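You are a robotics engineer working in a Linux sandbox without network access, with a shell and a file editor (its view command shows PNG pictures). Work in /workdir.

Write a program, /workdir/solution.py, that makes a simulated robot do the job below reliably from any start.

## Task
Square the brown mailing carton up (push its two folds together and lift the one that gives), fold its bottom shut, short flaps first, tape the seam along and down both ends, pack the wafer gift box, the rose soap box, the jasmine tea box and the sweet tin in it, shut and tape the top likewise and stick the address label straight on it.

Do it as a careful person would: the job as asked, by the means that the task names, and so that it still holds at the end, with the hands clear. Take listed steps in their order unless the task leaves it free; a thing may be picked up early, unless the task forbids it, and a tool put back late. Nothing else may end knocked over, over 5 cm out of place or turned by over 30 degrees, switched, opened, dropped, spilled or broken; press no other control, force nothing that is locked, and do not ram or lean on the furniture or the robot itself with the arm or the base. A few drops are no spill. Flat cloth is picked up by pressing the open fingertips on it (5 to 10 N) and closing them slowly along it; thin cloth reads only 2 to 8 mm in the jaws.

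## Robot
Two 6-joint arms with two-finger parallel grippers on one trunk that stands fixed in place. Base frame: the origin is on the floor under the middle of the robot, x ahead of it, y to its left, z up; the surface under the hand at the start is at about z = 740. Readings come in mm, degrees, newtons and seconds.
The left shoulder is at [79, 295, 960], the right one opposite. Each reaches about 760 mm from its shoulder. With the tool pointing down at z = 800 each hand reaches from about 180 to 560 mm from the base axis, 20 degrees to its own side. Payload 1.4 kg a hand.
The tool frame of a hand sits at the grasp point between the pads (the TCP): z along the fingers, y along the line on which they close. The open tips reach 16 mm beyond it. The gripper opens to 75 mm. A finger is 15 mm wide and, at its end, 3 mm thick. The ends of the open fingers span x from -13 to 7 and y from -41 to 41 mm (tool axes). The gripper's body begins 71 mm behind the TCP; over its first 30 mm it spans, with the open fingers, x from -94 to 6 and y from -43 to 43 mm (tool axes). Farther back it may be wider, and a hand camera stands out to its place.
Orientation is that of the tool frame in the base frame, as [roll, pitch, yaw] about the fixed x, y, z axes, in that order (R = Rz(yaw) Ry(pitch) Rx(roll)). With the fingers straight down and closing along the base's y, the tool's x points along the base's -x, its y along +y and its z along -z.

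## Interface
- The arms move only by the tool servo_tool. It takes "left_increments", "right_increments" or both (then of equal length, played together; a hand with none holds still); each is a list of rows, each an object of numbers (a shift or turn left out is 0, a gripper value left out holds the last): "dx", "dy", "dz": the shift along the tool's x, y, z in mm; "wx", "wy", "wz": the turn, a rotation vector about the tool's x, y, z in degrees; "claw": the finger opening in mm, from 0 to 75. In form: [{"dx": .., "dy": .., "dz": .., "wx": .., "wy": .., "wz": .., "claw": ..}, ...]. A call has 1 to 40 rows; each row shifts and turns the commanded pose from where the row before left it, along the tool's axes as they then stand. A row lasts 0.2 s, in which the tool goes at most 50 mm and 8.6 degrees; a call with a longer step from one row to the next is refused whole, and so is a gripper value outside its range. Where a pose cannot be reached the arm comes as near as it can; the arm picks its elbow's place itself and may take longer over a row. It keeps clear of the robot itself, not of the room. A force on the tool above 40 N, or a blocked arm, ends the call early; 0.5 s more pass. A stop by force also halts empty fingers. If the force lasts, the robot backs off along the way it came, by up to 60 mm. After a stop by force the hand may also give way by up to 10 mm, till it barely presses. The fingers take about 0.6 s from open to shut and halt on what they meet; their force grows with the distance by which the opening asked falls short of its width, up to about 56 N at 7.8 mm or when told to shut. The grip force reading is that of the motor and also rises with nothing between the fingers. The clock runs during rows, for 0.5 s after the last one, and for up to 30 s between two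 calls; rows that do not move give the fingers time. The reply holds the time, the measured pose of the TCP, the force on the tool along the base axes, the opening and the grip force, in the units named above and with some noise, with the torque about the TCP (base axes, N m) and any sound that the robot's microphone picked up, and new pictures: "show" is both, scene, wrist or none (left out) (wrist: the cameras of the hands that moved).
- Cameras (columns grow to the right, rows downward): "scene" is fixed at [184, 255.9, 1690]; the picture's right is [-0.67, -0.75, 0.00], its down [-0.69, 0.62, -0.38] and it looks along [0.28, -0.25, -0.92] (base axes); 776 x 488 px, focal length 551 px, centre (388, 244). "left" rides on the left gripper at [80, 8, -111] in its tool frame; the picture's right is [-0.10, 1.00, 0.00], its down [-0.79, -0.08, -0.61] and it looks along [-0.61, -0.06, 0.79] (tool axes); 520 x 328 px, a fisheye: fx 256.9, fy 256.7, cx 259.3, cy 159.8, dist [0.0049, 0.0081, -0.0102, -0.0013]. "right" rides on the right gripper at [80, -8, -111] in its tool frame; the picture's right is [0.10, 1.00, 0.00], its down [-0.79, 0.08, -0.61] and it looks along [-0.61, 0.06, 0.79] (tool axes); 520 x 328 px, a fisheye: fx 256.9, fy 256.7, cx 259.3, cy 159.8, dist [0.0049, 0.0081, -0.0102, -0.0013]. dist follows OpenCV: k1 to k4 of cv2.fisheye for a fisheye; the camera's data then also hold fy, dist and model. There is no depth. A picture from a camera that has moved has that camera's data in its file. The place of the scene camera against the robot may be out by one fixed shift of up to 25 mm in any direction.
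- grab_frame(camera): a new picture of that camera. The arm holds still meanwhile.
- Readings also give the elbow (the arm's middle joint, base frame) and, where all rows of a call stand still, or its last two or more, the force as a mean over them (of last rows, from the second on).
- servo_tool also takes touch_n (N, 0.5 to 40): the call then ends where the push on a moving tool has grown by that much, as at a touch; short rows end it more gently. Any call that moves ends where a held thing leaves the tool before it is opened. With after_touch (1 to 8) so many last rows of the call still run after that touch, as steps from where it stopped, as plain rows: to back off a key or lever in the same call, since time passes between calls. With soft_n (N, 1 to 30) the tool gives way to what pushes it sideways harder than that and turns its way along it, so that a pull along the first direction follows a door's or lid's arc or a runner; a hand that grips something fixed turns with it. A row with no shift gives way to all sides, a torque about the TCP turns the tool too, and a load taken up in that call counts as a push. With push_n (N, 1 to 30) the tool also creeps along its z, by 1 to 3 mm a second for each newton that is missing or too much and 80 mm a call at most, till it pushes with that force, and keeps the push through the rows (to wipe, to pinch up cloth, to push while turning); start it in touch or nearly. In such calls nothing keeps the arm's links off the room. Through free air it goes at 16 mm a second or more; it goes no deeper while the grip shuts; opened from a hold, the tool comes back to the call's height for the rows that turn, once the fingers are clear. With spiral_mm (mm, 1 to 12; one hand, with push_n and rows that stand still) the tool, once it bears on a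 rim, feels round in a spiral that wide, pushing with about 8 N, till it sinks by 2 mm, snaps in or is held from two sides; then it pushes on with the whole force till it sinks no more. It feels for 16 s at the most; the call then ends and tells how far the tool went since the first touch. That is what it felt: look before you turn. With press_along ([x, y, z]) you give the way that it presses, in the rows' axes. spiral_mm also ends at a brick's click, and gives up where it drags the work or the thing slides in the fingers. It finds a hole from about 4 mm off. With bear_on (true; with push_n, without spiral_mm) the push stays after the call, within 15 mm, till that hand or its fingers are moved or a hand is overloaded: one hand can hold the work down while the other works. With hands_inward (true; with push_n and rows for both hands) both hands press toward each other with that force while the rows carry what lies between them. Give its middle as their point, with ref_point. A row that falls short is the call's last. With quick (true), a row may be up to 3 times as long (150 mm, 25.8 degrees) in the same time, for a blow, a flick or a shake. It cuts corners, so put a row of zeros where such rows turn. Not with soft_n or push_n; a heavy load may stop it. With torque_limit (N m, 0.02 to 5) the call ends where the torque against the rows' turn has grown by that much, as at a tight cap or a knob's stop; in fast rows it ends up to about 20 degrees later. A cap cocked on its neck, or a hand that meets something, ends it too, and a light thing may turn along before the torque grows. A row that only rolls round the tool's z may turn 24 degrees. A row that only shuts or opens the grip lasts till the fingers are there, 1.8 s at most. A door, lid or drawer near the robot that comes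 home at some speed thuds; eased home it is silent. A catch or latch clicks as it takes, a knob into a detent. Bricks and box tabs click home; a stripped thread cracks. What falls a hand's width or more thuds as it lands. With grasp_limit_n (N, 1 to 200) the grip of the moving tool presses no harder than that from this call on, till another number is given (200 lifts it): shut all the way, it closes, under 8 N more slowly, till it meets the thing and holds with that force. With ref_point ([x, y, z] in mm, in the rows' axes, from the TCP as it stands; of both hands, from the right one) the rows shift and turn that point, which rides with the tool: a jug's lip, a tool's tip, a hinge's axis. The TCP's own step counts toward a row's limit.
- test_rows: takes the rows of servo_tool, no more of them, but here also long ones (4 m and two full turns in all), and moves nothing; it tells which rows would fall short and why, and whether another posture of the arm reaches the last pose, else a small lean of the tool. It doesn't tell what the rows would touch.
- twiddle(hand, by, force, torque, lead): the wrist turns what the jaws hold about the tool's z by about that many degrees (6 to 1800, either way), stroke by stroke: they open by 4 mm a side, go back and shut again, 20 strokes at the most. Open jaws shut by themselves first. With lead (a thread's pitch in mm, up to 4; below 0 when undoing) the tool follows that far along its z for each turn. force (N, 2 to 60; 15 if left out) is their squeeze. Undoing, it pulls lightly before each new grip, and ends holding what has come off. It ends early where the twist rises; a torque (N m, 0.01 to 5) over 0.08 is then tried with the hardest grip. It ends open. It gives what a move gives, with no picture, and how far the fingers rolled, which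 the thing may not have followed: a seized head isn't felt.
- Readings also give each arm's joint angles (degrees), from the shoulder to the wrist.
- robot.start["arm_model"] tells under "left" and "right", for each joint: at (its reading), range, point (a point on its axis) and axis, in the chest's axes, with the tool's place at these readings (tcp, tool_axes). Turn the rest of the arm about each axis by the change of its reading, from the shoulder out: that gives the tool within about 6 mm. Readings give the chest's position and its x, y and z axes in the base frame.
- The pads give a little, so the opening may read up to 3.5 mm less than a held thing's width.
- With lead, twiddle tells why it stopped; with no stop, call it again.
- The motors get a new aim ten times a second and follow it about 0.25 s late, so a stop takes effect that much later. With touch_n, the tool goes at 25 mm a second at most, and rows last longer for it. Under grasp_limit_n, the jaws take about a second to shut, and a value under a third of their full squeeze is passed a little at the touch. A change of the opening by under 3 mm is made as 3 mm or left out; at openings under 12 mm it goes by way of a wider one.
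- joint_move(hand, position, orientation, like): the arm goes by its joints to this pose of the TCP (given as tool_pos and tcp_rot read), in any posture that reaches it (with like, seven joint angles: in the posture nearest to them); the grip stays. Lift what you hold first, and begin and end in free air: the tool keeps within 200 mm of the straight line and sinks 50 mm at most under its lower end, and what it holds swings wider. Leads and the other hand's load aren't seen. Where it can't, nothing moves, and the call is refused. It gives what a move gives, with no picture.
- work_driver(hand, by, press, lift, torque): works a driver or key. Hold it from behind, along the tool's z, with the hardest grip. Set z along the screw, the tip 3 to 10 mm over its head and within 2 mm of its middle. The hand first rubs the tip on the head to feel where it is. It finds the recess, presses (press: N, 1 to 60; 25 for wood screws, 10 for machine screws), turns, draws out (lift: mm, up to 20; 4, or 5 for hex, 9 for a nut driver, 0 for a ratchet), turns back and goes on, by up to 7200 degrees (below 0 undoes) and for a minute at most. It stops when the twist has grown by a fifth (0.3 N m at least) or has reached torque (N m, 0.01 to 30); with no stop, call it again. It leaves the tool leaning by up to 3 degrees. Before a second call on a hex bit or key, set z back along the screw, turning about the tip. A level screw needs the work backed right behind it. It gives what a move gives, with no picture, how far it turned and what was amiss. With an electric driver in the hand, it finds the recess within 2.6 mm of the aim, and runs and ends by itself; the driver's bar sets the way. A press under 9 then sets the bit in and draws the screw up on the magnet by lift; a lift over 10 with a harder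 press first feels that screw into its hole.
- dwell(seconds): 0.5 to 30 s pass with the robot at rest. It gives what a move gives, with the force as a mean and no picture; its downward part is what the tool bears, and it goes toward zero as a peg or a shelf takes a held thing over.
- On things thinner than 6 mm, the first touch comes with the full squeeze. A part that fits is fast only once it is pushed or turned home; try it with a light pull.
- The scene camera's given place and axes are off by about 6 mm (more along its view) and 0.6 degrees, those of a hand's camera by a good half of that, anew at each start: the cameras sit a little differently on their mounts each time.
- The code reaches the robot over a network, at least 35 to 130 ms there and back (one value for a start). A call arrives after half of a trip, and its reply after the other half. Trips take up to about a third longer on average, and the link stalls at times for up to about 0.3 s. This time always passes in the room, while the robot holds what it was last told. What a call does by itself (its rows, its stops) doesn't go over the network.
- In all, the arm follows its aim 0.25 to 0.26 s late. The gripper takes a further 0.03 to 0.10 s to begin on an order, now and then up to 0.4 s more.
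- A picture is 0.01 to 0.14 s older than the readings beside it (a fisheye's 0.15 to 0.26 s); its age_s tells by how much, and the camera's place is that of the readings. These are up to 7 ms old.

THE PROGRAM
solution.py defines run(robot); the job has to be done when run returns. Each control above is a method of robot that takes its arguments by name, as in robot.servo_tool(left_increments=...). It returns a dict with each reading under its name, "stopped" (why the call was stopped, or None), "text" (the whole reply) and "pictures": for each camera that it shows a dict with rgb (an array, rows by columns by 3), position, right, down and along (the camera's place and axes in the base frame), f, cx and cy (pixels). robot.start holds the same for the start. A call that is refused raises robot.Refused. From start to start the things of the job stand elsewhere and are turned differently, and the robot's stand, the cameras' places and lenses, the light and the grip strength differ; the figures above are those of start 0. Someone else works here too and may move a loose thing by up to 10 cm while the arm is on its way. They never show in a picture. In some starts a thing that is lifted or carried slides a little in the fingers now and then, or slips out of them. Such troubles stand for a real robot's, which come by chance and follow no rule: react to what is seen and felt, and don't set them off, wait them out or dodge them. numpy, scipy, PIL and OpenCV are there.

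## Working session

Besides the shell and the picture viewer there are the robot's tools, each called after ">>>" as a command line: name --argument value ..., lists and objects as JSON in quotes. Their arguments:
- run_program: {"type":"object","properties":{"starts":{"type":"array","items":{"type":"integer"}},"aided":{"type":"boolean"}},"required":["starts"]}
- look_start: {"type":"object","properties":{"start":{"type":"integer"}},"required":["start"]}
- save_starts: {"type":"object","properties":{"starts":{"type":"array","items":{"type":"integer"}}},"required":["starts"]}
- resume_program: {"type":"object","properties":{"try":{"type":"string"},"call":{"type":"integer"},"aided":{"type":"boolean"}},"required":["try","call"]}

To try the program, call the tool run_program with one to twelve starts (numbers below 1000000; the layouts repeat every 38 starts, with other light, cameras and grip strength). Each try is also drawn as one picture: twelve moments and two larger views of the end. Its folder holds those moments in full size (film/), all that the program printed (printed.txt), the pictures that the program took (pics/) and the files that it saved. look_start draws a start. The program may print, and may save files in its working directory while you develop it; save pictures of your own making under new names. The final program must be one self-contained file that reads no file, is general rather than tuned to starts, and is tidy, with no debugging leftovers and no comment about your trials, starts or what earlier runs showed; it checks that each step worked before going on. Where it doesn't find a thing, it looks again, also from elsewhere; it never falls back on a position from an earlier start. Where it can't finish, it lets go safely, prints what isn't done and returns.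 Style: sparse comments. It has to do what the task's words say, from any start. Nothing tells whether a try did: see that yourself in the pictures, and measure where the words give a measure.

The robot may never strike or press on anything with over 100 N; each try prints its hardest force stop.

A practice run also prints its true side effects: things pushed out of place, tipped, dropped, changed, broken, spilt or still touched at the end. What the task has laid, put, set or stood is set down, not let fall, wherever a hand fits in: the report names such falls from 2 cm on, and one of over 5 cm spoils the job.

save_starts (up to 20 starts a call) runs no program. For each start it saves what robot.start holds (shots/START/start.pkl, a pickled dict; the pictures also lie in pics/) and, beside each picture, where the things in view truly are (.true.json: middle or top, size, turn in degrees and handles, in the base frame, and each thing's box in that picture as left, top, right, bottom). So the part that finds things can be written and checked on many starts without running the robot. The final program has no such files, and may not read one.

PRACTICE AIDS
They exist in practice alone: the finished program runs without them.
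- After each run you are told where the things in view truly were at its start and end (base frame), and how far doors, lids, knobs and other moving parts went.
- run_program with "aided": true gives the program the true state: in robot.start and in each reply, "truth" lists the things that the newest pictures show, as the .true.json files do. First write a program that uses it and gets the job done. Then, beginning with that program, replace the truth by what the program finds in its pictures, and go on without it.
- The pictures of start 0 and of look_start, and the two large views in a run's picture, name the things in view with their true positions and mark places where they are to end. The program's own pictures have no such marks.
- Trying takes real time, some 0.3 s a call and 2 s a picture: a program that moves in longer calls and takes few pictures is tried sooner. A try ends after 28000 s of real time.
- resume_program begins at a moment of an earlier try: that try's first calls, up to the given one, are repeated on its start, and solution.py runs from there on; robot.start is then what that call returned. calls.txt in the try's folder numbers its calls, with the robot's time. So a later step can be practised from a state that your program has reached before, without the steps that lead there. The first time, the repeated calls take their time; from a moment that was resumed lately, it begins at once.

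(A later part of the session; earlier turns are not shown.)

```bash
cd /workdir && cat src/bench.py src/carton.py
```

```text
# ---------------------------------------------------------------- finding, picking and placing

def stance(hand, x, y, z, yaw, lean, roll):
    return pose((x, y * SIDE[hand], z), down(yaw * SIDE[hand], lean, roll * SIDE[hand]))


AHEAD, INWARD, OUTWARD = (270, 150, 950, -10, 0, 0), (400, 310, 985, -75, 12, 15), (350, 130, 965, 35, 0, -25)
PARKED = (290, 420, 985, 0, 0, -20)
ELSEWHERE = (PARKED, (330, 250, 1040, -25, 0, -15), (240, 560, 960, 20, -25, 0), (480, 330, 1020, 0, 10, -15))


def near(A, B, distance, angle):
    return np.all(np.less(apart(A, B), (distance, angle)))


class Bench:
    """Knows where the things on the table are, and moves them about."""

    def __init__(self, robot):
        self.robot, self.room = robot, Room()
        self.arms = Arms(robot, self.room)
        self.eyes = Eyes(robot, self.arms)
        self.table = self.spot = None

    def note(self, name, T, shape=None):
        self.eyes.shapes[name] = shape = shape or self.eyes.shapes[name]
        self.eyes.places[name], self.room.solids[name] = T, shape.blocks(T)

    def forget(self, name):
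        del self.eyes.places[name], self.room.solids[name]

    def park(self, *hands):
        for h in hands:
            if not near(self.arms.aim[h], stance(h, *PARKED), 5, 5):
                self.arms.travel(h, stance(h, *PARKED), claw=75)

    def survey(self):
        """Looks over the table from several postures, and learns from that where everything is."""
        readings = []
        for left, right in ((AHEAD, AHEAD), (INWARD, OUTWARD), (OUTWARD, INWARD), (PARKED, PARKED)):
            self.arms.move({LEFT: stance(LEFT, *left), RIGHT: stance(RIGHT, *right)}, claw=75, rest=2, show="wrist")
            readings.append(self.arms.reading)
        self.take_stock(readings)
        for name, T in list(self.eyes.places.items()):
            self.note(name, T)
        for name in SHAPES.keys() - self.eyes.places.keys() - {"leaflet"}:
            self.look(name)

    def take_stock(self, readings):
        arms, eyes = self.arms, self.eyes
        eyes.learn_mounts(readings)

        def views():
            return [eyes.view("scene", readings[-1])] + [eyes.view(h, r) for r in readings for h in HANDS]

        if not any(eyes.locate("flat carton", [view]) for view in views()):
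            raise Trouble("the carton is not to be seen")
        eyes.learn_colours(views())
        eyes.learn_flaws(views(), (32, 24, 16, 10, 6))
        for name in SHAPES:
            eyes.locate(name, views(), eyes.places.get(name))
        eyes.learn_flaws(views(), (8, 5, 3, 2, 2))
        arms.aim = {h: arms.at(h) for h in HANDS}
        self.table = eyes.table_outline(views())

    def glance(self, name, cameras=("scene", *HANDS), guess=None):
        views = [self.eyes.view(camera) for camera in cameras]
        found = self.eyes.locate(name, views, self.eyes.places.get(name) if guess is None else guess)
        if found:
            self.note(name, found["T"])
        return found

    def look(self, name, cameras=("scene", *HANDS), guess=None):
        """Where a thing is now. If it does not show from here, the free hands look from elsewhere."""
        found = self.glance(name, cameras, guess)
        for place in ELSEWHERE:
            if found:
                break
            for h in HANDS:
                if not self.arms.load[h]:
                    self.arms.travel(h, stance(h, *place), claw=75, rest=1)
            found = self.glance(name, guess=guess) or self.eyes.locate(name, [self.eyes.view(c) for c in ("scene", *HANDS)])
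        if not found:
            raise Trouble("the %s is not to be seen" % name)
        self.note(name, found["T"])
        return found["T"]

    def on_table(self, points):
        return min(cv2.pointPolygonTest(self.table, (float(x), float(y)), True) for x, y, _ in points)

    def elbow_room(self, points, *skip):
        return self.room.gap(points + 30 * UP, 0, ("table", "robot", *skip))

    def room_for(self, name, T):
        """How far a thing put here would be from the table's edge, from the other things and from the work spot."""
        corners = self.eyes.shapes[name].outline
        outline = np.linspace(corners, np.roll(corners, 1, 0), 6, endpoint=False).reshape(-1, 2)
        points = apply(T, np.c_[outline, np.zeros(len(outline))])
        return min(self.on_table(points), self.elbow_room(points, name), norm(points - self.spot[:3, 3]).min() - 125)

    def pick(self, name, plan, width, force, load):
        """plan gives the hand and its grip, in the thing's frame, for the thing's place."""
        arms = self.arms
        for _ in range(5):
            T = self.eyes.places[name]
            hand, grip = plan(T)
            self.park(*[h for h in [OTHER[hand]] if name != "gun"])
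            arms.travel(hand, raised(T @ grip, 75), claw=75, rest=1)
            seen = self.look(name, ("scene", hand))
            if not near(seen, T, 20, 12):
                continue
            arms.go(hand, raised(seen @ grip, 42), claw=min(width + 34, 75), speed=100)
            arms.settle(hand, seen @ grip, 2.5)
            if near(arms.at(hand), seen @ grip, 7, 6) and abs(arms.grip(hand, 0, grasp_limit_n=force) - width) < 6:
                arms.load[hand] = dict(load(grip), name=name, grip=grip, width=width, taken=seen)
                self.forget(name)
                arms.go(hand, raised(seen @ grip, 60), speed=100)
                return hand, grip
            arms.grip(hand, 75)
            arms.go(hand, raised(seen @ grip, 75), speed=100)
        raise Trouble("the %s cannot be gripped" % name)

    def put(self, hand, T):
        arms = self.arms
        load = arms.load[hand]
        goal = T @ load["grip"]
        arms.travel(hand, raised(goal, 60))
        arms.settle(hand, raised(goal, 8), 4)
        arms.load[hand] = None
        arms.go(hand, raised(arms.aim[hand], -9), speed=50, rest=1)
        arms.grip(hand, min(load["width"] + 34, 75))
        self.note(load["name"], T)
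        arms.go(hand, raised(goal, 75), speed=150)


# ---------------------------------------------------------------- making up the carton

WORK_YAW = 20
LOOSE = (8, 10, 10, 10, 10)


class Folder(Bench):
    """Erects the carton, folds its flaps and turns it."""

    def find_spot(self):
        """A place within good reach of both hands where the carton can be turned round."""
        circle = rz(np.arange(0, 360, 15))[:, :, 0]

        def rate(p):
            room = min(self.elbow_room(p + 135 * circle, "flat carton", "gun"), self.on_table(p + 110 * circle))
            return min(room, 25) + 3 * min(room, 0) - 0.12 * norm((p - (420, -50, TABLE)) * (1, 0.6, 1))

        self.spot = placed(*max(vec(*product(range(330, 500, 10), range(-260, 80, 10), [TABLE])), key=rate)[:2], WORK_YAW)

    def carton(self, shape=None, guess=None):
        """Looks at the carton with the hands out of the way."""
        if shape:
            self.note("carton", self.eyes.places["carton"] if guess is None else guess, shape)
        self.park(*HANDS)
        return self.look("carton")

    def square_up(self):
        """The carton only gives if the fingertips push level with its creases, so the jaws are opened to suit."""
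        arms = self.arms
        fold = {LEFT: HALF_L, RIGHT: -HALF_L - 2 * HALF_W}
        crease = {LEFT: 3.5, RIGHT: 8.0}
        level = dict.fromkeys(HANDS, 0.0)
        slide = 70

        def opening(h, style):
            return max(crease[h] / sin(style[1]) - 6, 0)

        def finger(h, style, inward, z=0, angle=0):
            (x, roll, lean), r, late = style, opening(h, style) / 2 + 3, max(angle - 30, 0) / 60
            inward, roll = inward + SIDE[h] * slide * late, roll + (38 - roll) * late
            if h == RIGHT:
                inward, z = inward + 2 * HALF_W * (1 - cos(angle)), z + 2 * HALF_W * sin(angle) - angle / 6
            elif late:
                z += 4
            at = (x, fold[h] - SIDE[h] * (inward - r * cos(roll)), level[h] + z + r * sin(roll))
            return F @ tips(at, down(0, lean * late, -SIDE[h] * roll))

        def pushing(h, inward, angle, force):
            T = finger(h, style[h], inward, 0, angle)
            return pressing(h, T, -SIDE[h] * force * F[:3, 1] - 2 * UP * (angle <= 30 * (h == LEFT)))

        def rate(h, style):
            poses = [finger(h, style, -14), finger(h, style, 5), finger(h, style, 0, 0, 90)]
            room = arms.ease(h, poses, ("table", "flat carton"), opening(h, style), other=False)
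            return min(room, 8) - 0.1 * abs(style[1] - 22) - 0.05 * abs(style[2])

        def styles(x):
            return {h: max(product([x], (16, 22, 30), (0, 15, -15)), key=lambda s: rate(h, s)) for h in HANDS}

        def span():
            return (arms.at(LEFT) - arms.at(RIGHT))[:3, 3] @ F[:3, 1]

        for _ in range(4):
            F = planned = self.eyes.places["flat carton"]
            style = choose(map(styles, (0, 15, -15, 30, -30)), lambda s: min(rate(h, s[h]) for h in HANDS), "get at the folds", 4)
            for h in HANDS:
                arms.travel(h, finger(h, style[h], -14, 60), claw=opening(h, style[h]), rest=1)
            F = self.look("flat carton")
            if near(F, planned, 15, 5) and all(near(arms.aim[h], finger(h, style[h], -14, 60), 40, 10) for h in HANDS):
                break
        arms.move({h: [finger(h, style[h], -14, z) for z in (50, 12)] for h in HANDS})
        arms.move({h: pressing(h, finger(h, style[h], -14, -2), -3 * UP) for h in HANDS}, speed=40, rest=1)
        level = {h: (arms.at(h) - finger(h, style[h], 0))[2, 3] for h in HANDS}
        arms.move({h: [pushing(h, 0, 0, 0), pushing(h, 10, 0, 2)] for h in HANDS}, speed=40, rest=1)
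        flat = span()
        arms.move({h: [pushing(h, 5, a, n) for a, n in ((10, 5), (22, 9), (30, 13))] for h in HANDS}, speed=70, rest=1)
        print('level', level, 'gave', flat - span())
        if flat - span() < 21:
            arms.move({h: [pushing(h, 0, 0, 0), finger(h, style[h], -14, 60)] for h in HANDS}, speed=70)
            raise Trouble("the carton did not give")
        arms.move({h: [pushing(h, 3, a, n) for a, n in ((45, 8), (60, 5), (75, 4), (90, 3))] for h in HANDS}, speed=70)
        self.forget("flat carton")
        self.note("carton", F @ pose((0, -slide, 0)), carton_shape("lying"))
        self.break_creases(style[RIGHT][0], style[RIGHT][2], level[RIGHT])

    def break_creases(self, x, lean, level):
        """Presses the opened carton over the other way, so that it springs back to square."""
        arms, F = self.arms, self.eyes.places["carton"]

        def corner(angle, force, above=0):
            roll = np.interp(angle, (90, 135), (35, 14))
            y = -HALF_L - 2 * HALF_W * cos(angle) + 38 - 24 * cos(roll)
            z = level + 2 * BOARD + 2 * HALF_W * sin(angle) - 22 * sin(roll) + above
            return pressing(RIGHT, F @ tips((x, y, z), down(0, lean, roll)), force * (0.25 * sin(angle) ** 4 * F[:3, 1] - UP))

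        arms.go(RIGHT, corner(88, 0, 8), claw=44, speed=60, rest=1)
        arms.go(RIGHT, [corner(90, 5), corner(94, 11)], speed=60)
        arms.go(LEFT, shifted(arms.at(LEFT), F[:3, :3] @ vec(0, 45, 50)), speed=80)
        self.note("carton", F, carton_shape("lying", shear=10))
        self.park(LEFT)
        arms.go(RIGHT, [corner(a, n) for a, n in ((108, 11), (122, 10), (135, 9))], speed=70, rest=20)
        arms.go(RIGHT, [corner(a, n) for a, n in ((128, 5), (115, 4), (100, 2), (90, 0))] + [corner(85, 0, 45)], speed=90)
        self.note("carton", F, carton_shape("lying", leeway=(15, 1, 1, 1, 1)))

    def stand_up(self, end):
        """Takes the lying carton by its upper near flap, and stands it on its far end at the work spot."""
        arms, F = self.arms, self.carton()
        heel = vec(RIM[end] - WALL / 2, 0, 0)
        upright = self.spot @ pose((-OUT_W, 0, 0), ry(90)) @ pose(-heel)
        shear = self.eyes.shapes["carton"].angles[0]

        def pinch(body, bend, slant, y, out=0):
            z = vec(cos(slant), sin(slant), 0)
            hinge = body @ pose((-WALL / 2, y + 2 * HALF_W * sin(shear), 2 * HALF_W * cos(shear) + 1.5 * BOARD), ry(bend))
            return hinge @ pose((-58 - out, 0, 0), axes(z, np.sign(slant) * np.cross(z, UP)))

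        def path(steep, slant, y):
            first, last = pinch(F, steep, slant, y), pinch(upright, 0, slant, y)
            poses = []
            for s, lift in zip((0, 0.15, 0.3, 0.5, 0.7, 0.85, 1), (15, 15, 20, 30, 35, 35, 35)):
                bend = max(steep - 90 * s, 3)
                yaw = s * wrap(heading(self.spot) - heading(F))
                T = pinch(F @ pose(UP * lift, rz(yaw)) @ about(heel, ry(90 * s)), bend, slant, y)
                T[:2, 3] = blend(first, last, s)[:2, 3]
                poses.append(T)
            return poses + [last]

        def entry(steep, slant, y):
            T = pose(pinch(F, 0, slant, y)[:3, 3], pinch(F, steep, slant, y)[:3, :3])
            return [shifted(T, F[:3, :3] @ vec(x, 0, z)) for x, z in ((-40, 70), (-40, 16), (-3, 12))]

        def leave(steep, slant, y):
            return pose(pinch(upright, -2, slant, y, 42)[:3, 3], pinch(upright, -30, slant, y)[:3, :3])

        def rate(option):
            y, steep, slant, hand = option
            way = steep, -SIDE[hand] * slant, y
            return arms.ease(hand, entry(*way) + path(*way) + [leave(*way)], ("carton",), 60, other=False)

        y, steep, slant, hand = choose(product((0, -20, 20), (25, 35, 45), (45, 32, 58), (RIGHT, LEFT)), rate, "stand the carton up", 4)
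        way = steep, -SIDE[hand] * slant, y
        arms.travel(hand, entry(*way)[0], claw=60)
        arms.go(hand, entry(*way)[1:], speed=70)
        if not 0.8 < arms.grip(hand, 0, grasp_limit_n=200) < 9:
            arms.go(hand, entry(*way)[::-1], claw=60, speed=70)
            raise Trouble("the flap is not in the fingers")
        arms.go(hand, path(*way)[:-1], speed=120, turn=25)
        arms.go(hand, path(*way)[-1], speed=40, rest=1)
        arms.grip(hand, 55)
        arms.go(hand, leave(*way), speed=120)
        self.note("carton", self.spot, carton_shape(end, leeway=(15, 3, 3, 3, 3)))

    def fold_short(self, end):
        """Both hands pinch the short flaps to square the carton, then push them far enough in that they stay level."""
        arms, S = self.arms, self.carton()
        hinge, deepest = RIM[end] - BOARD, 148 if end == "bottom" else 140
        shear = self.eyes.shapes["carton"].angles[0]

        def finger(h, lean, angle, opening, frame=self.spot, shear=0):
            roll, r = np.interp(angle, (0, 45), (0, 20)), 50
            out = BOARD / 2 + np.interp(opening, (0, 8), (0, BOARD / 2))
            at = (-28, SIDE[h] * (HALF_L - r * sin(angle) + out * cos(angle)) - 28 * sin(shear), hinge + r * cos(angle) + out * sin(angle))
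            return frame @ tips(at, down(shear, lean, -SIDE[h] * roll)) @ pose((0, -SIDE[h] * opening / 2, 0))

        def folding(h, angle, force):
            return pressing(h, finger(h, lean, angle, 30), force * (self.spot[:3, :3] @ vec(0, -SIDE[h] * cos(angle), -sin(angle))))

        def above(h, lean):
            return raised(finger(h, lean + 20 * (end == "bottom"), 0, 0, S, shear), 44)

        def rate(lean):
            return arms.ease_both({h: np.array([above(h, lean)] + [finger(h, lean, a, 30) for a in (0, 30, 60, 90, deepest)])
                                   for h in HANDS}, ("carton",), 30)

        lean = choose((10, 15, 20, 25, 30, 0), rate, "fold the short flaps")
        for h in (RIGHT, LEFT):
            arms.travel(h, above(h, lean), claw=70)
        arms.move({h: finger(h, lean, 0, 0, S, shear) for h in HANDS}, speed=100)
        arms.move(dict(arms.aim), claw=0, grasp_limit_n=200)
        arms.move({h: finger(h, lean, 0, 0) for h in HANDS}, speed=70, rest=1)
        self.note("carton", self.spot, carton_shape(end, (0, 85, 0, 85), LOOSE))
        arms.move({h: finger(h, lean, 0, 20) for h in HANDS}, claw=30, rest=2)
        stages = (8, 4), (18, 8), (35, 9), (60, 8), (90, 7), (115, 7), (135, 7), (deepest, 7)
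        arms.move({h: [folding(h, *stage) for stage in stages] for h in HANDS}, speed=50, rest=40)
        arms.move({h: [finger(h, lean, 100, 30), raised(finger(h, lean + 20, 60, 30), 80)] for h in HANDS}, speed=120)

    def fold_long(self, end):
        """The left hand pinches the far flap and so steadies the carton while the right one folds the near flap.
        It ends holding both flaps down."""
        arms, S = self.arms, self.carton()

        def finger(h, angle, roll, opening, r=54, inward=0, downward=0):
            x, z = HALF_W - r * sin(angle) + BOARD * cos(angle), RIM[end] + r * cos(angle) + BOARD * sin(angle)
            T = S @ pose((SIDE[h] * x, SIDE[h] * 24, z), ry(-roll)) @ tips((-SIDE[h] * opening / 2, 0, 6), down(-90 * SIDE[h], lean[h]))
            return pressing(h, T, S[:3, :3] @ vec(-SIDE[h] * inward, -SIDE[h] * 0.3 * inward, -downward))

        def folding(h, angle, roll, opening, r, force=8.5):
            return finger(h, angle, roll, opening, r, force * cos(angle), force * sin(angle))

        lean = dict.fromkeys(HANDS, 50)
        start = {LEFT: finger(LEFT, 0, 0, BOARD), RIGHT: finger(RIGHT, 0, 15, BOARD)}
        stages = (12, 10, 54), (30, 25, 54), (50, 38, 50), (70, 46, 45), (90, 52, 42), (90, 62, 42)
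        paths = {LEFT: [finger(LEFT, b, b, BOARD, 54, 8.5 * cos(a)) for a, b, r in stages],
                 RIGHT: [folding(RIGHT, a, 15, 30, r) for a, b, r in stages]}
        choose([0], lambda o: arms.ease_both({h: np.array([raised(start[h], 45)] + paths[h]) for h in HANDS}, ("carton",), 30), "fold the long flaps")
        for h in HANDS:
            arms.travel(h, raised(start[h], 45), claw=50)
        arms.move(start, speed=100)
        arms.move({LEFT: start[LEFT], RIGHT: finger(RIGHT, 0, 15, 30)}, claw={LEFT: 0, RIGHT: 30}, speed=30, rest=2)
        arms.move(paths, speed=60, turn=25)
        arms.go(LEFT, [folding(LEFT, 62, 50, 32, 58, 6), folding(LEFT, 65, 20, 32, 58, 9)], claw=32, speed=80)
        arms.go(LEFT, [folding(LEFT, 75, 0, 32, 58, 11), folding(LEFT, 90, 0, 32, 58, 13)], speed=60, rest=20)
        away = finger(RIGHT, 90, 15, 30, 42)
        arms.go(RIGHT, [away, shifted(away, S[:3, :3] @ vec(0, -80, 60))], speed=100)
        self.note("carton", S, carton_shape(end, (90,) * 4, (2, 6, 1, 6, 1)))

    def squeeze(self, middles, leans, half, force, roll, wide=0):
        """Both hands' paths for pressing on opposite walls while the middle between them moves."""
        paths = {}
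        for h in HANDS:
            def finger(k, out=0):
                return middles[k] @ tips((0, SIDE[h] * (half + 3 + out), 0), down(0, leans[h][k], -SIDE[h] * roll))

            pressed = [pressing(h, finger(k), -SIDE[h] * force * T[:3, 1]) for k, T in enumerate(middles)]
            paths[h] = np.array([raised(finger(0, 20 + wide), 70), finger(0, 20 + wide), finger(0, 3), *pressed,
                                 finger(-1, 20), raised(finger(-1, 30), 25)])
        return paths

    def carry(self, paths):
        for h in HANDS:
            self.arms.travel(h, paths[h][0], claw=0)
        self.arms.move({h: p[1] for h, p in paths.items()}, speed=120)
        self.arms.move({h: p[2:-2] for h, p in paths.items()}, speed=70, turn=30, rest=1)
        pic('scene')
        self.arms.move({h: p[-2:] for h, p in paths.items()}, speed=120)

    def turn(self, yaw):
        """Turns the carton at the work spot till it heads that way. A squeeze sets it square to the fingers."""
        for _ in range(8):
            S = self.carton()
            height = min(self.eyes.shapes["carton"].rim - 30, 135)
            wanted = wrap(yaw - heading(S) - 30) + 30
            if abs(wanted) < 12 and near(S, self.spot, 35, 360):
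                return self.note("carton", S @ pose(R=rz(180 * (cos(yaw) < 0))))

            def stroke(option):
                _, line, first, last, half = option
                lines = np.linspace(first, last, 8)
                middles = pose(np.linspace(S[:3, 3], self.spot[:3, 3], 8) + height * UP, rz(lines))
                leans = {h: 8 - 0.45 * SIDE[h] * lines for h in HANDS}
                return self.squeeze(middles, leans, half, 7, 22, (half + 25) / cos(first - line) - half - 25)

            options = []
            for quarter, limit in product(range(4), (46, 40, 34, 28)):
                line = wrap(heading(S) + 90 * quarter)
                first, last = np.clip((line, line + wanted), -limit, limit)
                if abs(first - line) < (36 if quarter % 2 else 24):
                    options.append((abs(line + wanted - last), line, first, last, OUT_W if quarter % 2 else OUT_L))
            option = choose(sorted(options, key=lambda o: o[0] + 0.1 * abs(o[1])),
                            lambda o: self.arms.ease_both(stroke(o), ("carton",), 0), "turn the carton", 3)
            self.carry(stroke(option))
            self.note("carton", pose(self.spot[:3, 3], rz(option[3] - option[1]) @ S[:3, :3]))
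        raise Trouble("the carton will not turn")

    def tip_over(self):
        """Lifts the carton by the near top corners of its ends, so that it swings, and lays it on its far side."""
        S = self.carton()
        pivot, edge = vec(-56, 0, 146), vec(OUT_W, 0, 0)
        tilts, lifts = vec(0, 8, 20, 35, 50, 62, 75, 90), (0, 3, 6, 10, 10, 2, 0, 0)

        def swing(option):
            leans, yaw, back = option
            goal = pose(self.spot[:3, 3], rz(yaw)) @ pose((-back, 0, 0))
            middles = [blend(S, goal, min(tilt / 50, 1)) @ pose(apply(about(edge, ry(tilt)), pivot) + lift * UP)
                       for tilt, lift in zip(tilts, lifts)]
            leans = dict.fromkeys(HANDS, np.interp(tilts, (0, 50, 90), leans))
            return self.squeeze(middles, leans, OUT_L, 9, 28), goal @ pose((OUT_W + HALF_TUBE, 0, 0))

        paths, lying = swing(choose(product(((30, -10, 0), (25, 0, 10), (20, 10, 20)), (0, 15, -15, -30), (170,)),
                                    lambda o: self.arms.ease_both(swing(o)[0], ("carton",), 0), "turn the carton over"))
        self.carry(paths)
        self.note("carton", lying, carton_shape("tipped"))
```

```bash
cd /workdir && cat src/tape.py src/pack.py src/job.py src/dbg.py src/x.py xb.py
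```

```text
# ---------------------------------------------------------------- taping

TAPING_GRIP = pose(HANDLE, down(180, -20))


def gun_load(grip):
    balls = vec((141, -51, 44, 14), (141, -51, 16, 14), (115, -35, 15, 16), (*ROLL, 30), (-138, -21, 30, 18),
                (-105, -21, 30, 18), *[(*(ROLL + rz(a) @ (28, 0, 0)), 28) for a in range(0, 360, 60)])
    balls[:, :3] = apply(inv(grip), balls[:, :3])
    return dict(balls=balls, weight=4.5, middle=apply(inv(grip), (15, 0, 30)))


def gun_at(S, y, z, angle):
    """The gun upright over the seam with its roller's axle at y, z and its handle raised by angle."""
    return S @ pose((0, y, z), rx(angle) @ vec((0, 0, -1), (-1, 0, 0), (0, 1, 0))) @ pose(-ROLLER)


class Taper(Folder):
    """Works the tape gun with the right hand, while the left one holds the carton."""

    gun_home = None

    def shift_gun(self, goals):
        """Lays the gun down at the first of the goals that can be reached."""
        def rate(T, lean):
            tool = T @ pose(HANDLE, down(0, lean))
            return self.arms.ease(RIGHT, [tool, raised(tool, 75)], ("gun", "table"), 56, other=False)

        def plan(T):
            nonlocal goal
            goal, lean = choose(((G, lean) for G in goals() for lean in (12, 25, 0)),
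                                lambda o: min(rate(T, o[1]), rate(*o)), "move the tape gun")
            return RIGHT, pose(HANDLE, down(0, lean))

        goal = None
        self.pick("gun", plan, 22, 200, gun_load)
        if self.gun_home is None:
            self.gun_home = self.arms.load[RIGHT]["taken"]
        self.put(RIGHT, goal)

    def gun_handy(self, T):
        poses = [T @ TAPING_GRIP, raised(T @ TAPING_GRIP, 75)]
        return self.arms.ease(RIGHT, poses, ("gun", "table"), 56, other=False)

    def ready_gun(self):
        """Lays the gun so that it can be gripped the way that taping needs."""
        G = self.eyes.places["gun"]

        def goals():
            moves = sorted(product(range(-240, 121, 30), range(-150, 91, 30), range(0, 131, 10)),
                           key=lambda m: np.hypot(m[0], m[1]) + m[2])
            for x, y, turn in moves:
                T = shifted(G, (x, y, 0)) @ about(ROLL, rz(turn))
                if self.gun_handy(T) > 11 and self.room_for("gun", T) > 20:
                    yield T

        if self.gun_handy(G) < 2 or self.room_for("gun", G) < 5:
            self.shift_gun(goals)

    def return_gun(self):
        for _ in range(3):
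            if self.gun_home is None or near(self.look("gun"), self.gun_home, 25, 12):
                return
            self.shift_gun(lambda: [self.gun_home])
        raise Trouble("the tape gun is not back in its place")

    def take_gun(self):
        self.pick("gun", lambda T: (RIGHT, TAPING_GRIP), 22, 200, gun_load)
        if self.gun_home is None:
            self.gun_home = self.arms.load[RIGHT]["taken"]

    def roller(self, y, z, angle=88, inward=0, downward=0):
        S = self.eyes.places["carton"]
        grip = self.arms.load[RIGHT]["grip"]
        return pressing(RIGHT, gun_at(S, y, z, angle) @ grip, inward * S[:3, 1] - downward * UP, apply(inv(grip), ROLLER))

    def roll(self, path, speed=50, **options):
        """Leads the gun along, and counts how often the tape is heard to run."""
        self.arms.go(RIGHT, path, speed=speed, **options)
        return (self.arms.reading.get("heard") or "").count("rip")

    def cut(self, y, top):
        self.roll([self.roller(y, top, a, 0, 3) for a in (105, 120, 135, 150)], 120)
        self.roll([self.roller(y + 5, top + 15, 148), self.roller(y, top + 60, 110)], 150)

    def tack(self, end):
        """A short strip holds the flaps shut, which frees the left hand."""
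        arms, top = self.arms, RIM[end] + 14
        self.take_gun()
        arms.travel(RIGHT, self.roller(-95, top + 45))
        pic('scene', 'left', 'right')
        self.roll([self.roller(-95, top + 5), self.roller(-95, top, downward=6.5)], rest=1)
        pic('scene')
        runs = self.roll([self.roller(y, top, downward=6.5) for y in (-70, -45, -20)])
        self.cut(-20, top)
        if runs < 3:
            raise Trouble("the tape did not take")
        arms.go(LEFT, shifted(arms.at(LEFT), 60 * UP + 40 * self.eyes.places["carton"][:3, 1]), speed=100)

    def tape(self, end):
        """Runs a strip up the right end and along the seam, while the left hand braces the other end."""
        arms, S = self.arms, self.eyes.places["carton"]
        rim, top, wall = RIM[end], RIM[end] + 14, -OUT_L - 12

        def brace(lean, out=0, above=0):
            return S @ tips((0, OUT_L + out - 30 * cos(25), rim + BOARD + above - 30 * sin(25)), down(0, lean, -25))

        if not arms.load[RIGHT]:
            self.take_gun()
        arms.travel(RIGHT, self.roller(wall - 35, rim - 20, 92))
        lean = choose((0, 12, 24), lambda l: arms.ease(LEFT, [brace(l), brace(l, 14, 50)], ("carton",), 60), "brace the carton")
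        arms.travel(LEFT, brace(lean, 14, 50), claw=60)
        arms.go(LEFT, [brace(lean, 14, 5), pressing(LEFT, brace(lean, 8), -5 * UP),
                       pressing(LEFT, brace(lean), -9 * UP - 2.5 * S[:3, 1])], speed=70)
        pic('scene', 'right')
        self.roll([self.roller(wall - 20, rim - 72, 92), self.roller(wall, rim - 72, 92, 5)], 80, rest=1)
        pic('scene')
        runs = self.roll([self.roller(wall, z, 92, 5) for z in (rim - 50, rim - 28, rim - 8)], 40)
        self.roll([self.roller(wall, rim - 2, 92, 1), self.roller(wall + 2, top, 90), self.roller(wall + 18, top, 88, 0, 2),
                   self.roller(wall + 22, top, 88, 0, 6.5)], 80)
        pic('scene')
        along = self.roll([self.roller(y, top, downward=6.5) for y in (-70, -35, 0)])
        arms.go(LEFT, [brace(lean, 8), brace(lean, 20, 50)], speed=100)
        self.park(LEFT)
        along += self.roll([self.roller(y, top, downward=6.5) for y in (35, 70, 97)])
        self.cut(97, top)
        print('runs', runs, along)
        pic('scene', 'left')
        self.put(RIGHT, arms.load[RIGHT]["taken"])


# ---------------------------------------------------------------- packing

SLOTS = {"wafer gift box": (34, 40), "rose soap box": (-34, -48), "jasmine tea box": (-34, 48), "sweet tin": (34, -54)}


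class Packer(Taper):
    """Puts the goods into the open carton, in two rows."""

    def good_grip(self, name, yaw, lean, along=0, roll=0, skew=0, depth=15):
        return pose((0, 0, 0), rz(yaw)) @ tips((along, 0, GOODS[name][2] - depth), down(skew, lean, roll))

    def good_ease(self, name, hand, tool):
        return self.arms.ease(hand, [tool, raised(tool, 75)], (name,), 75, other=False)

    def take_good(self, name, plan):
        length, width, height, _ = GOODS[name]

        def load(grip):
            middles = apply(inv(grip), list(product((17 - length / 2, 0, length / 2 - 17), (-10, 10), [height / 2])))
            return dict(balls=np.c_[middles, np.full(6, 22)], weight=1, middle=middles.mean(0))

        return self.pick(name, plan, width, 12, load)

    def way_in(self, name, yaw, lean, roll):
        """From above the carton's middle, where the flaps leave most room, down to the good's place."""
        x, y = SLOTS[name]
        tilt = ry(-np.sign(x) * roll)
        floor = 2 * BOARD + 26 * sin(roll)
        stops = (0.6 * x, 0.4 * y, RIM["top"] + FLAP + 30), (0.6 * x, 0.4 * y, 75), (x, y, 58), (x, y, floor + 2)
        return self.eyes.places["carton"] @ pose(stops, tilt) @ self.good_grip(name, yaw, lean)

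    def ways_in(self, name):
        def rate(way):
            return self.arms.ease(way[0], self.way_in(name, *way[1:]), (), GOODS[name][1] + 6, other=False)

        ways = [max(((h, yaw, lean, roll) for yaw, roll in product((90, -90), (10, 15))), key=rate)
                for h, lean in product(HANDS, (-25, -18, 22, 30))]
        scores = [rate(way) for way in ways]
        print(name, [(w, round(float(s), 1)) for w, s in zip(ways, scores) if s > -5])
        return [way for way, score in zip(ways, scores) if score > max(min(max(scores), 3) - 1.5, -4)]

    def grip_yaws(self, name):
        return range(0, 360, 180 if GOODS[name][0] > GOODS[name][1] else 30)

    def direct_grip(self, name, T, ways):
        """The best way to take a good from there straight into the carton, after its rating."""
        return max((min(self.good_ease(name, way[0], T @ self.good_grip(name, yaw, way[2])), 8), way, yaw)
                   for way in ways for yaw in self.grip_yaws(name))

    def bring_near(self, name, ways):
        """Fetches a good, askew and by its end if need be, to a place from which it can be packed."""
        end = 22 - GOODS[name][0] / 2
        manners = sorted(product((0, end), (0, 10, -10, 20, -20, 30, -30), (0, 12, -12, 24, -24)),
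                         key=lambda m: (m[0] != 0) + abs(m[1]) ** 1.5 + abs(m[2]) ** 1.5)

        def plan(T):
            nonlocal grip, goal
            (along, roll, skew), lean, hand, yaw = choose(
                product(manners, (10, 30, 42, 50), HANDS, self.grip_yaws(name)),
                lambda o: self.good_ease(name, o[2], T @ self.good_grip(name, o[3], o[1], *o[0])), "fetch the " + name, 1.5)
            grip = self.good_grip(name, yaw, lean, along)
            spots = sorted(product(range(200, 640, 35), range(-560, 520, 35)), key=lambda p: norm(T[:2, 3] - p))
            places = (placed(*p, turn) for p in spots if self.room_for("sweet tin", placed(*p, 0)) > -30 for turn in range(0, 360, 20))

            def rate(P):
                score = self.good_ease(name, hand, P @ grip) + 3
                score = min(score, self.room_for(name, P) / 2 - 7) if score > 0 else score - 50
                return min(score, self.direct_grip(name, P, ways)[0]) if score > 0 else score - 50

            goal = choose(places, rate, "set the %s down" % name)
            return hand, self.good_grip(name, yaw, lean, along, roll, skew)

        grip = goal = None
        hand, _ = self.take_good(name, plan)
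        self.arms.load[hand]["grip"] = grip
        self.put(hand, goal)

    def pack(self, name):
        arms = self.arms
        self.carton()
        ways = self.ways_in(name)
        if not ways:
            raise Trouble("no hand reaches into the carton")
        if self.direct_grip(name, self.look(name), ways)[0] < 2:
            self.bring_near(name, ways)

        def plan(T):
            nonlocal way
            score, way, yaw = self.direct_grip(name, T, ways)
            if score < -2:
                raise Trouble("the %s is out of reach" % name)
            return way[0], self.good_grip(name, yaw, way[2])

        way = None
        hand, _ = self.take_good(name, plan)
        path = self.way_in(name, *way[1:])
        arms.travel(hand, path[0])
        arms.go(hand, path[1:], speed=80, rest=1)
        pic('scene', hand)
        arms.load[hand] = None
        arms.grip(hand, GOODS[name][1] + 9)
        arms.go(hand, [*path[2:0:-1], raised(path[0], -20)], speed=120)


# ---------------------------------------------------------------- the job

class Job(Packer):
    def steps(self):
        yield self.survey,
        yield self.find_spot,
        yield self.square_up,
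        for end in RIM:
            yield self.stand_up, end
            yield self.ready_gun,
            if end == "top":
                yield from product([self.pack], GOODS)
            yield self.fold_short, end
            yield self.fold_long, end
            yield self.tack, end
            yield self.tape, end
            yield self.turn, WORK_YAW + 180
            yield self.tape, end
            if end == "bottom":
                yield self.tip_over,
        yield self.return_gun,


import pickle,builtins,base64,traceback,time,copy
_out=open('out.txt','w')
def print(*a): builtins.print(*a,file=_out,flush=True)
np.set_printoptions(precision=1,suppress=True,linewidth=170)
STATE=None
TRUTH={}
def short(n): return n.replace('brown mailing carton','c')
class Proxy:
    def __init__(s,r):
        s.r=r; s.start=r.start; s.Refused=r.Refused; s.log=[]; s.job=None; s.quiet=False
    def snap(s):
        j=s.job
        if j is None: return None
        return copy.deepcopy({n:{k:v for k,v in o.__dict__.items() if k not in('robot','room','arms','eyes','reading','shapes','take_stock','glance','survey')} for n,o in parts(j).items()}|dict(shape=(CS[0],j.eyes.shapes['carton'].angles) if 'carton' in j.eyes.shapes else None))
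    def note(s,r):
        s.log.append(dict(r))
        if r.get('pictures') and r.get('truth'):
            f={short(t['name']):t for t in r['truth']}; TRUTH.update(f)
            for t in f.values(): t['call']=len(s.log)-1
            print('    T',' '.join('%s=%d'%(''.join(w[0] for w in n.split()[1:]),t['now']) for n,t in sorted(f.items()) if 'now' in t),*['%s %s %s %s;'%(n[:8],np.int_(t.get('centre',t.get('top'))),t.get('yaw'),t.get('tilt','')) for n,t in f.items() if n in WATCH])
    def __getattr__(s,name):
        def call(**k):
            if s.log and s.log[-1] is not None: s.log[-1].setdefault('state',s.snap())
            r=getattr(s.r,name)(**k)
            if name=='servo_tool':
                st=[f.name for f in traceback.extract_stack() if f.name not in('call','send','move','go','run','main','<lambda>','attempt')][-2:]
                for h in HANDS:
                    if h+'_increments' in k:
                        print('#%d'%len(s.log),'/'.join(st),h[0],'t',r['t'],np.int_(np.round(r[h+'_tool_pos'])),'e',np.int_(np.round(vec(*r[h+'_tool_pos'])-s.job.arms.aim[h][:3,3])),'F',vec(*(r.get(h+'_mean force') or r[h+'_contact_force'])),'op',r[h+'_opening'])
            extra=[l[:220] for l in r['text'].split('\n') if l and not l.startswith(('left_','right_','chest','t:','left joints','right joints','stops so far')) and 'png' not in l]
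            if extra: print('  TEXT',extra)
            s.note(r)
            return r
        return call
WATCH=['c','c inside','red tape gun']
def parts(j): return dict(job=j,**{n:getattr(j,n) for n in('arms','room','eyes') if hasattr(j,n)})
def mark(name):
    P.log[-1]['state']=P.snap(); print('=== %s at call %d%s'%(name,len(P.log)-1,'' if 't' in P.log[-1] else ' (no readings)'))
def pic(*cams):
    for c in cams: P.grab_frame(camera=c)
def run(robot):
    global P
    P=Proxy(robot)
    st=pickle.loads(base64.b64decode(STATE)) if STATE else None
    if st: P.log=[None]*st['n']; P.start=dict(st['reading'],**robot.start); TRUTH.update(st['truth'])
    P.note(P.start)
    j=P.job=Job(P)
    if st:
        for n,o in parts(j).items(): o.__dict__.update(st['state'].get(n,{}))
        if st['state'].get('shape'):
            (a,k),an=st['state']['shape']; j.eyes.shapes['carton']=carton_shape(*a,**k); j.eyes.shapes['carton'].angles=an
    try: main(j)
    except Exception: print(traceback.format_exc()[-1500:])
    finally:
        mark('end'); pickle.dump(P.log,open('log.pkl','wb'))
VERB=[False]; LOUD=[]
_ease=Arms.ease
def ease(s,hand,poses,skip=(),opening=None,held=None,other=True):
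    v=_ease(s,hand,poses,skip,opening,held,other)
    if VERB[0]:
        q,sp=solve(hand,np.reshape(poses,(-1,4,4))); k=int(np.argmin(sp)); b=s.balls(hand,q,opening,held)
        G={n:np.min([block_gap(x,b[0])-b[1] for x in S],0) for n,S in s.room.solids.items() if n not in skip and S}
        n=min(G,key=lambda n:G[n].min())
        print('      ease %s %.0f: spare %.0f at %d %s; %s %.0f at %s; other %.0f'%(hand,v,sp[k],k,np.int_(q[k]),n,G[n].min(),np.int_(np.unravel_index(G[n].argmin(),G[n].shape)),balls_gap(b,s.balls(OTHER[hand])).min() if other else 999))
    return v
Arms.ease=ease
_choose=choose
def choose(options,rate,what,enough=6):
    t=time.time(); R=[]
    def r(o): R.append((rate(o),o)); return R[-1][0]
    VERB[0]=what in LOUD
    try: return _choose(options,r,what,enough)
    finally:
        sc,ch=max(R,key=lambda p:p[0],default=(-99,None))
        f=lambda c:'T(%d,%d,%d,%d)'%(*c[:3,3],heading(c)) if isinstance(c,np.ndarray) and c.shape==(4,4) else '('+' '.join(map(f,c))+')' if isinstance(c,(tuple,list)) else str(c)
        print('   chose',what,'%.1f'%sc,f(ch)[:100],'(%d, %.1fs)'%(len(R),time.time()-t))
        if sc<0 and R: VERB[0]=True; rate(ch)
        VERB[0]=False
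CS=[None]; _cs=carton_shape
def carton_shape(*a,**k): CS[0]=(a,k); return _cs(*a,**k)
def steps(j,upto=99):
    for i,(f,*a) in enumerate(j.steps()):
        if getattr(j,'done',0)<=i<upto:
            f(*a); j.done=i+1; mark('%d %s %s done'%(i,f.__name__,a))
def main(j):
    steps(j,13)
import sys,pickle,glob,base64,os
src=''.join(open(f'src/{f}.py').read() for f in open('order.txt').read().split()+['dbg','x'])
if len(sys.argv)>1:
    d=__import__('rd').rd(sys.argv[1]); n=int(sys.argv[2])
    L=pickle.load(open(d+'/log.pkl','rb'))
    rd=[r for r in L[:n+1] if r and 'left_tool_pos' in r][-1]
    truth={t['name'].replace('brown mailing carton','c'):t for r in L[:n+1] if r and r.get('pictures') for t in r.get('truth') or []}
    st=dict(n=n,state=L[n]['state'],truth=truth,reading={k:v for k,v in rd.items() if k not in('pictures','state','truth')})
    src=src.replace('STATE=None','STATE=%r'%base64.b64encode(pickle.dumps(st)).decode()); print('resume',d,'t',rd['t'])
compile(src,'solution.py','exec')
open('solution.py','w').write(src)
```

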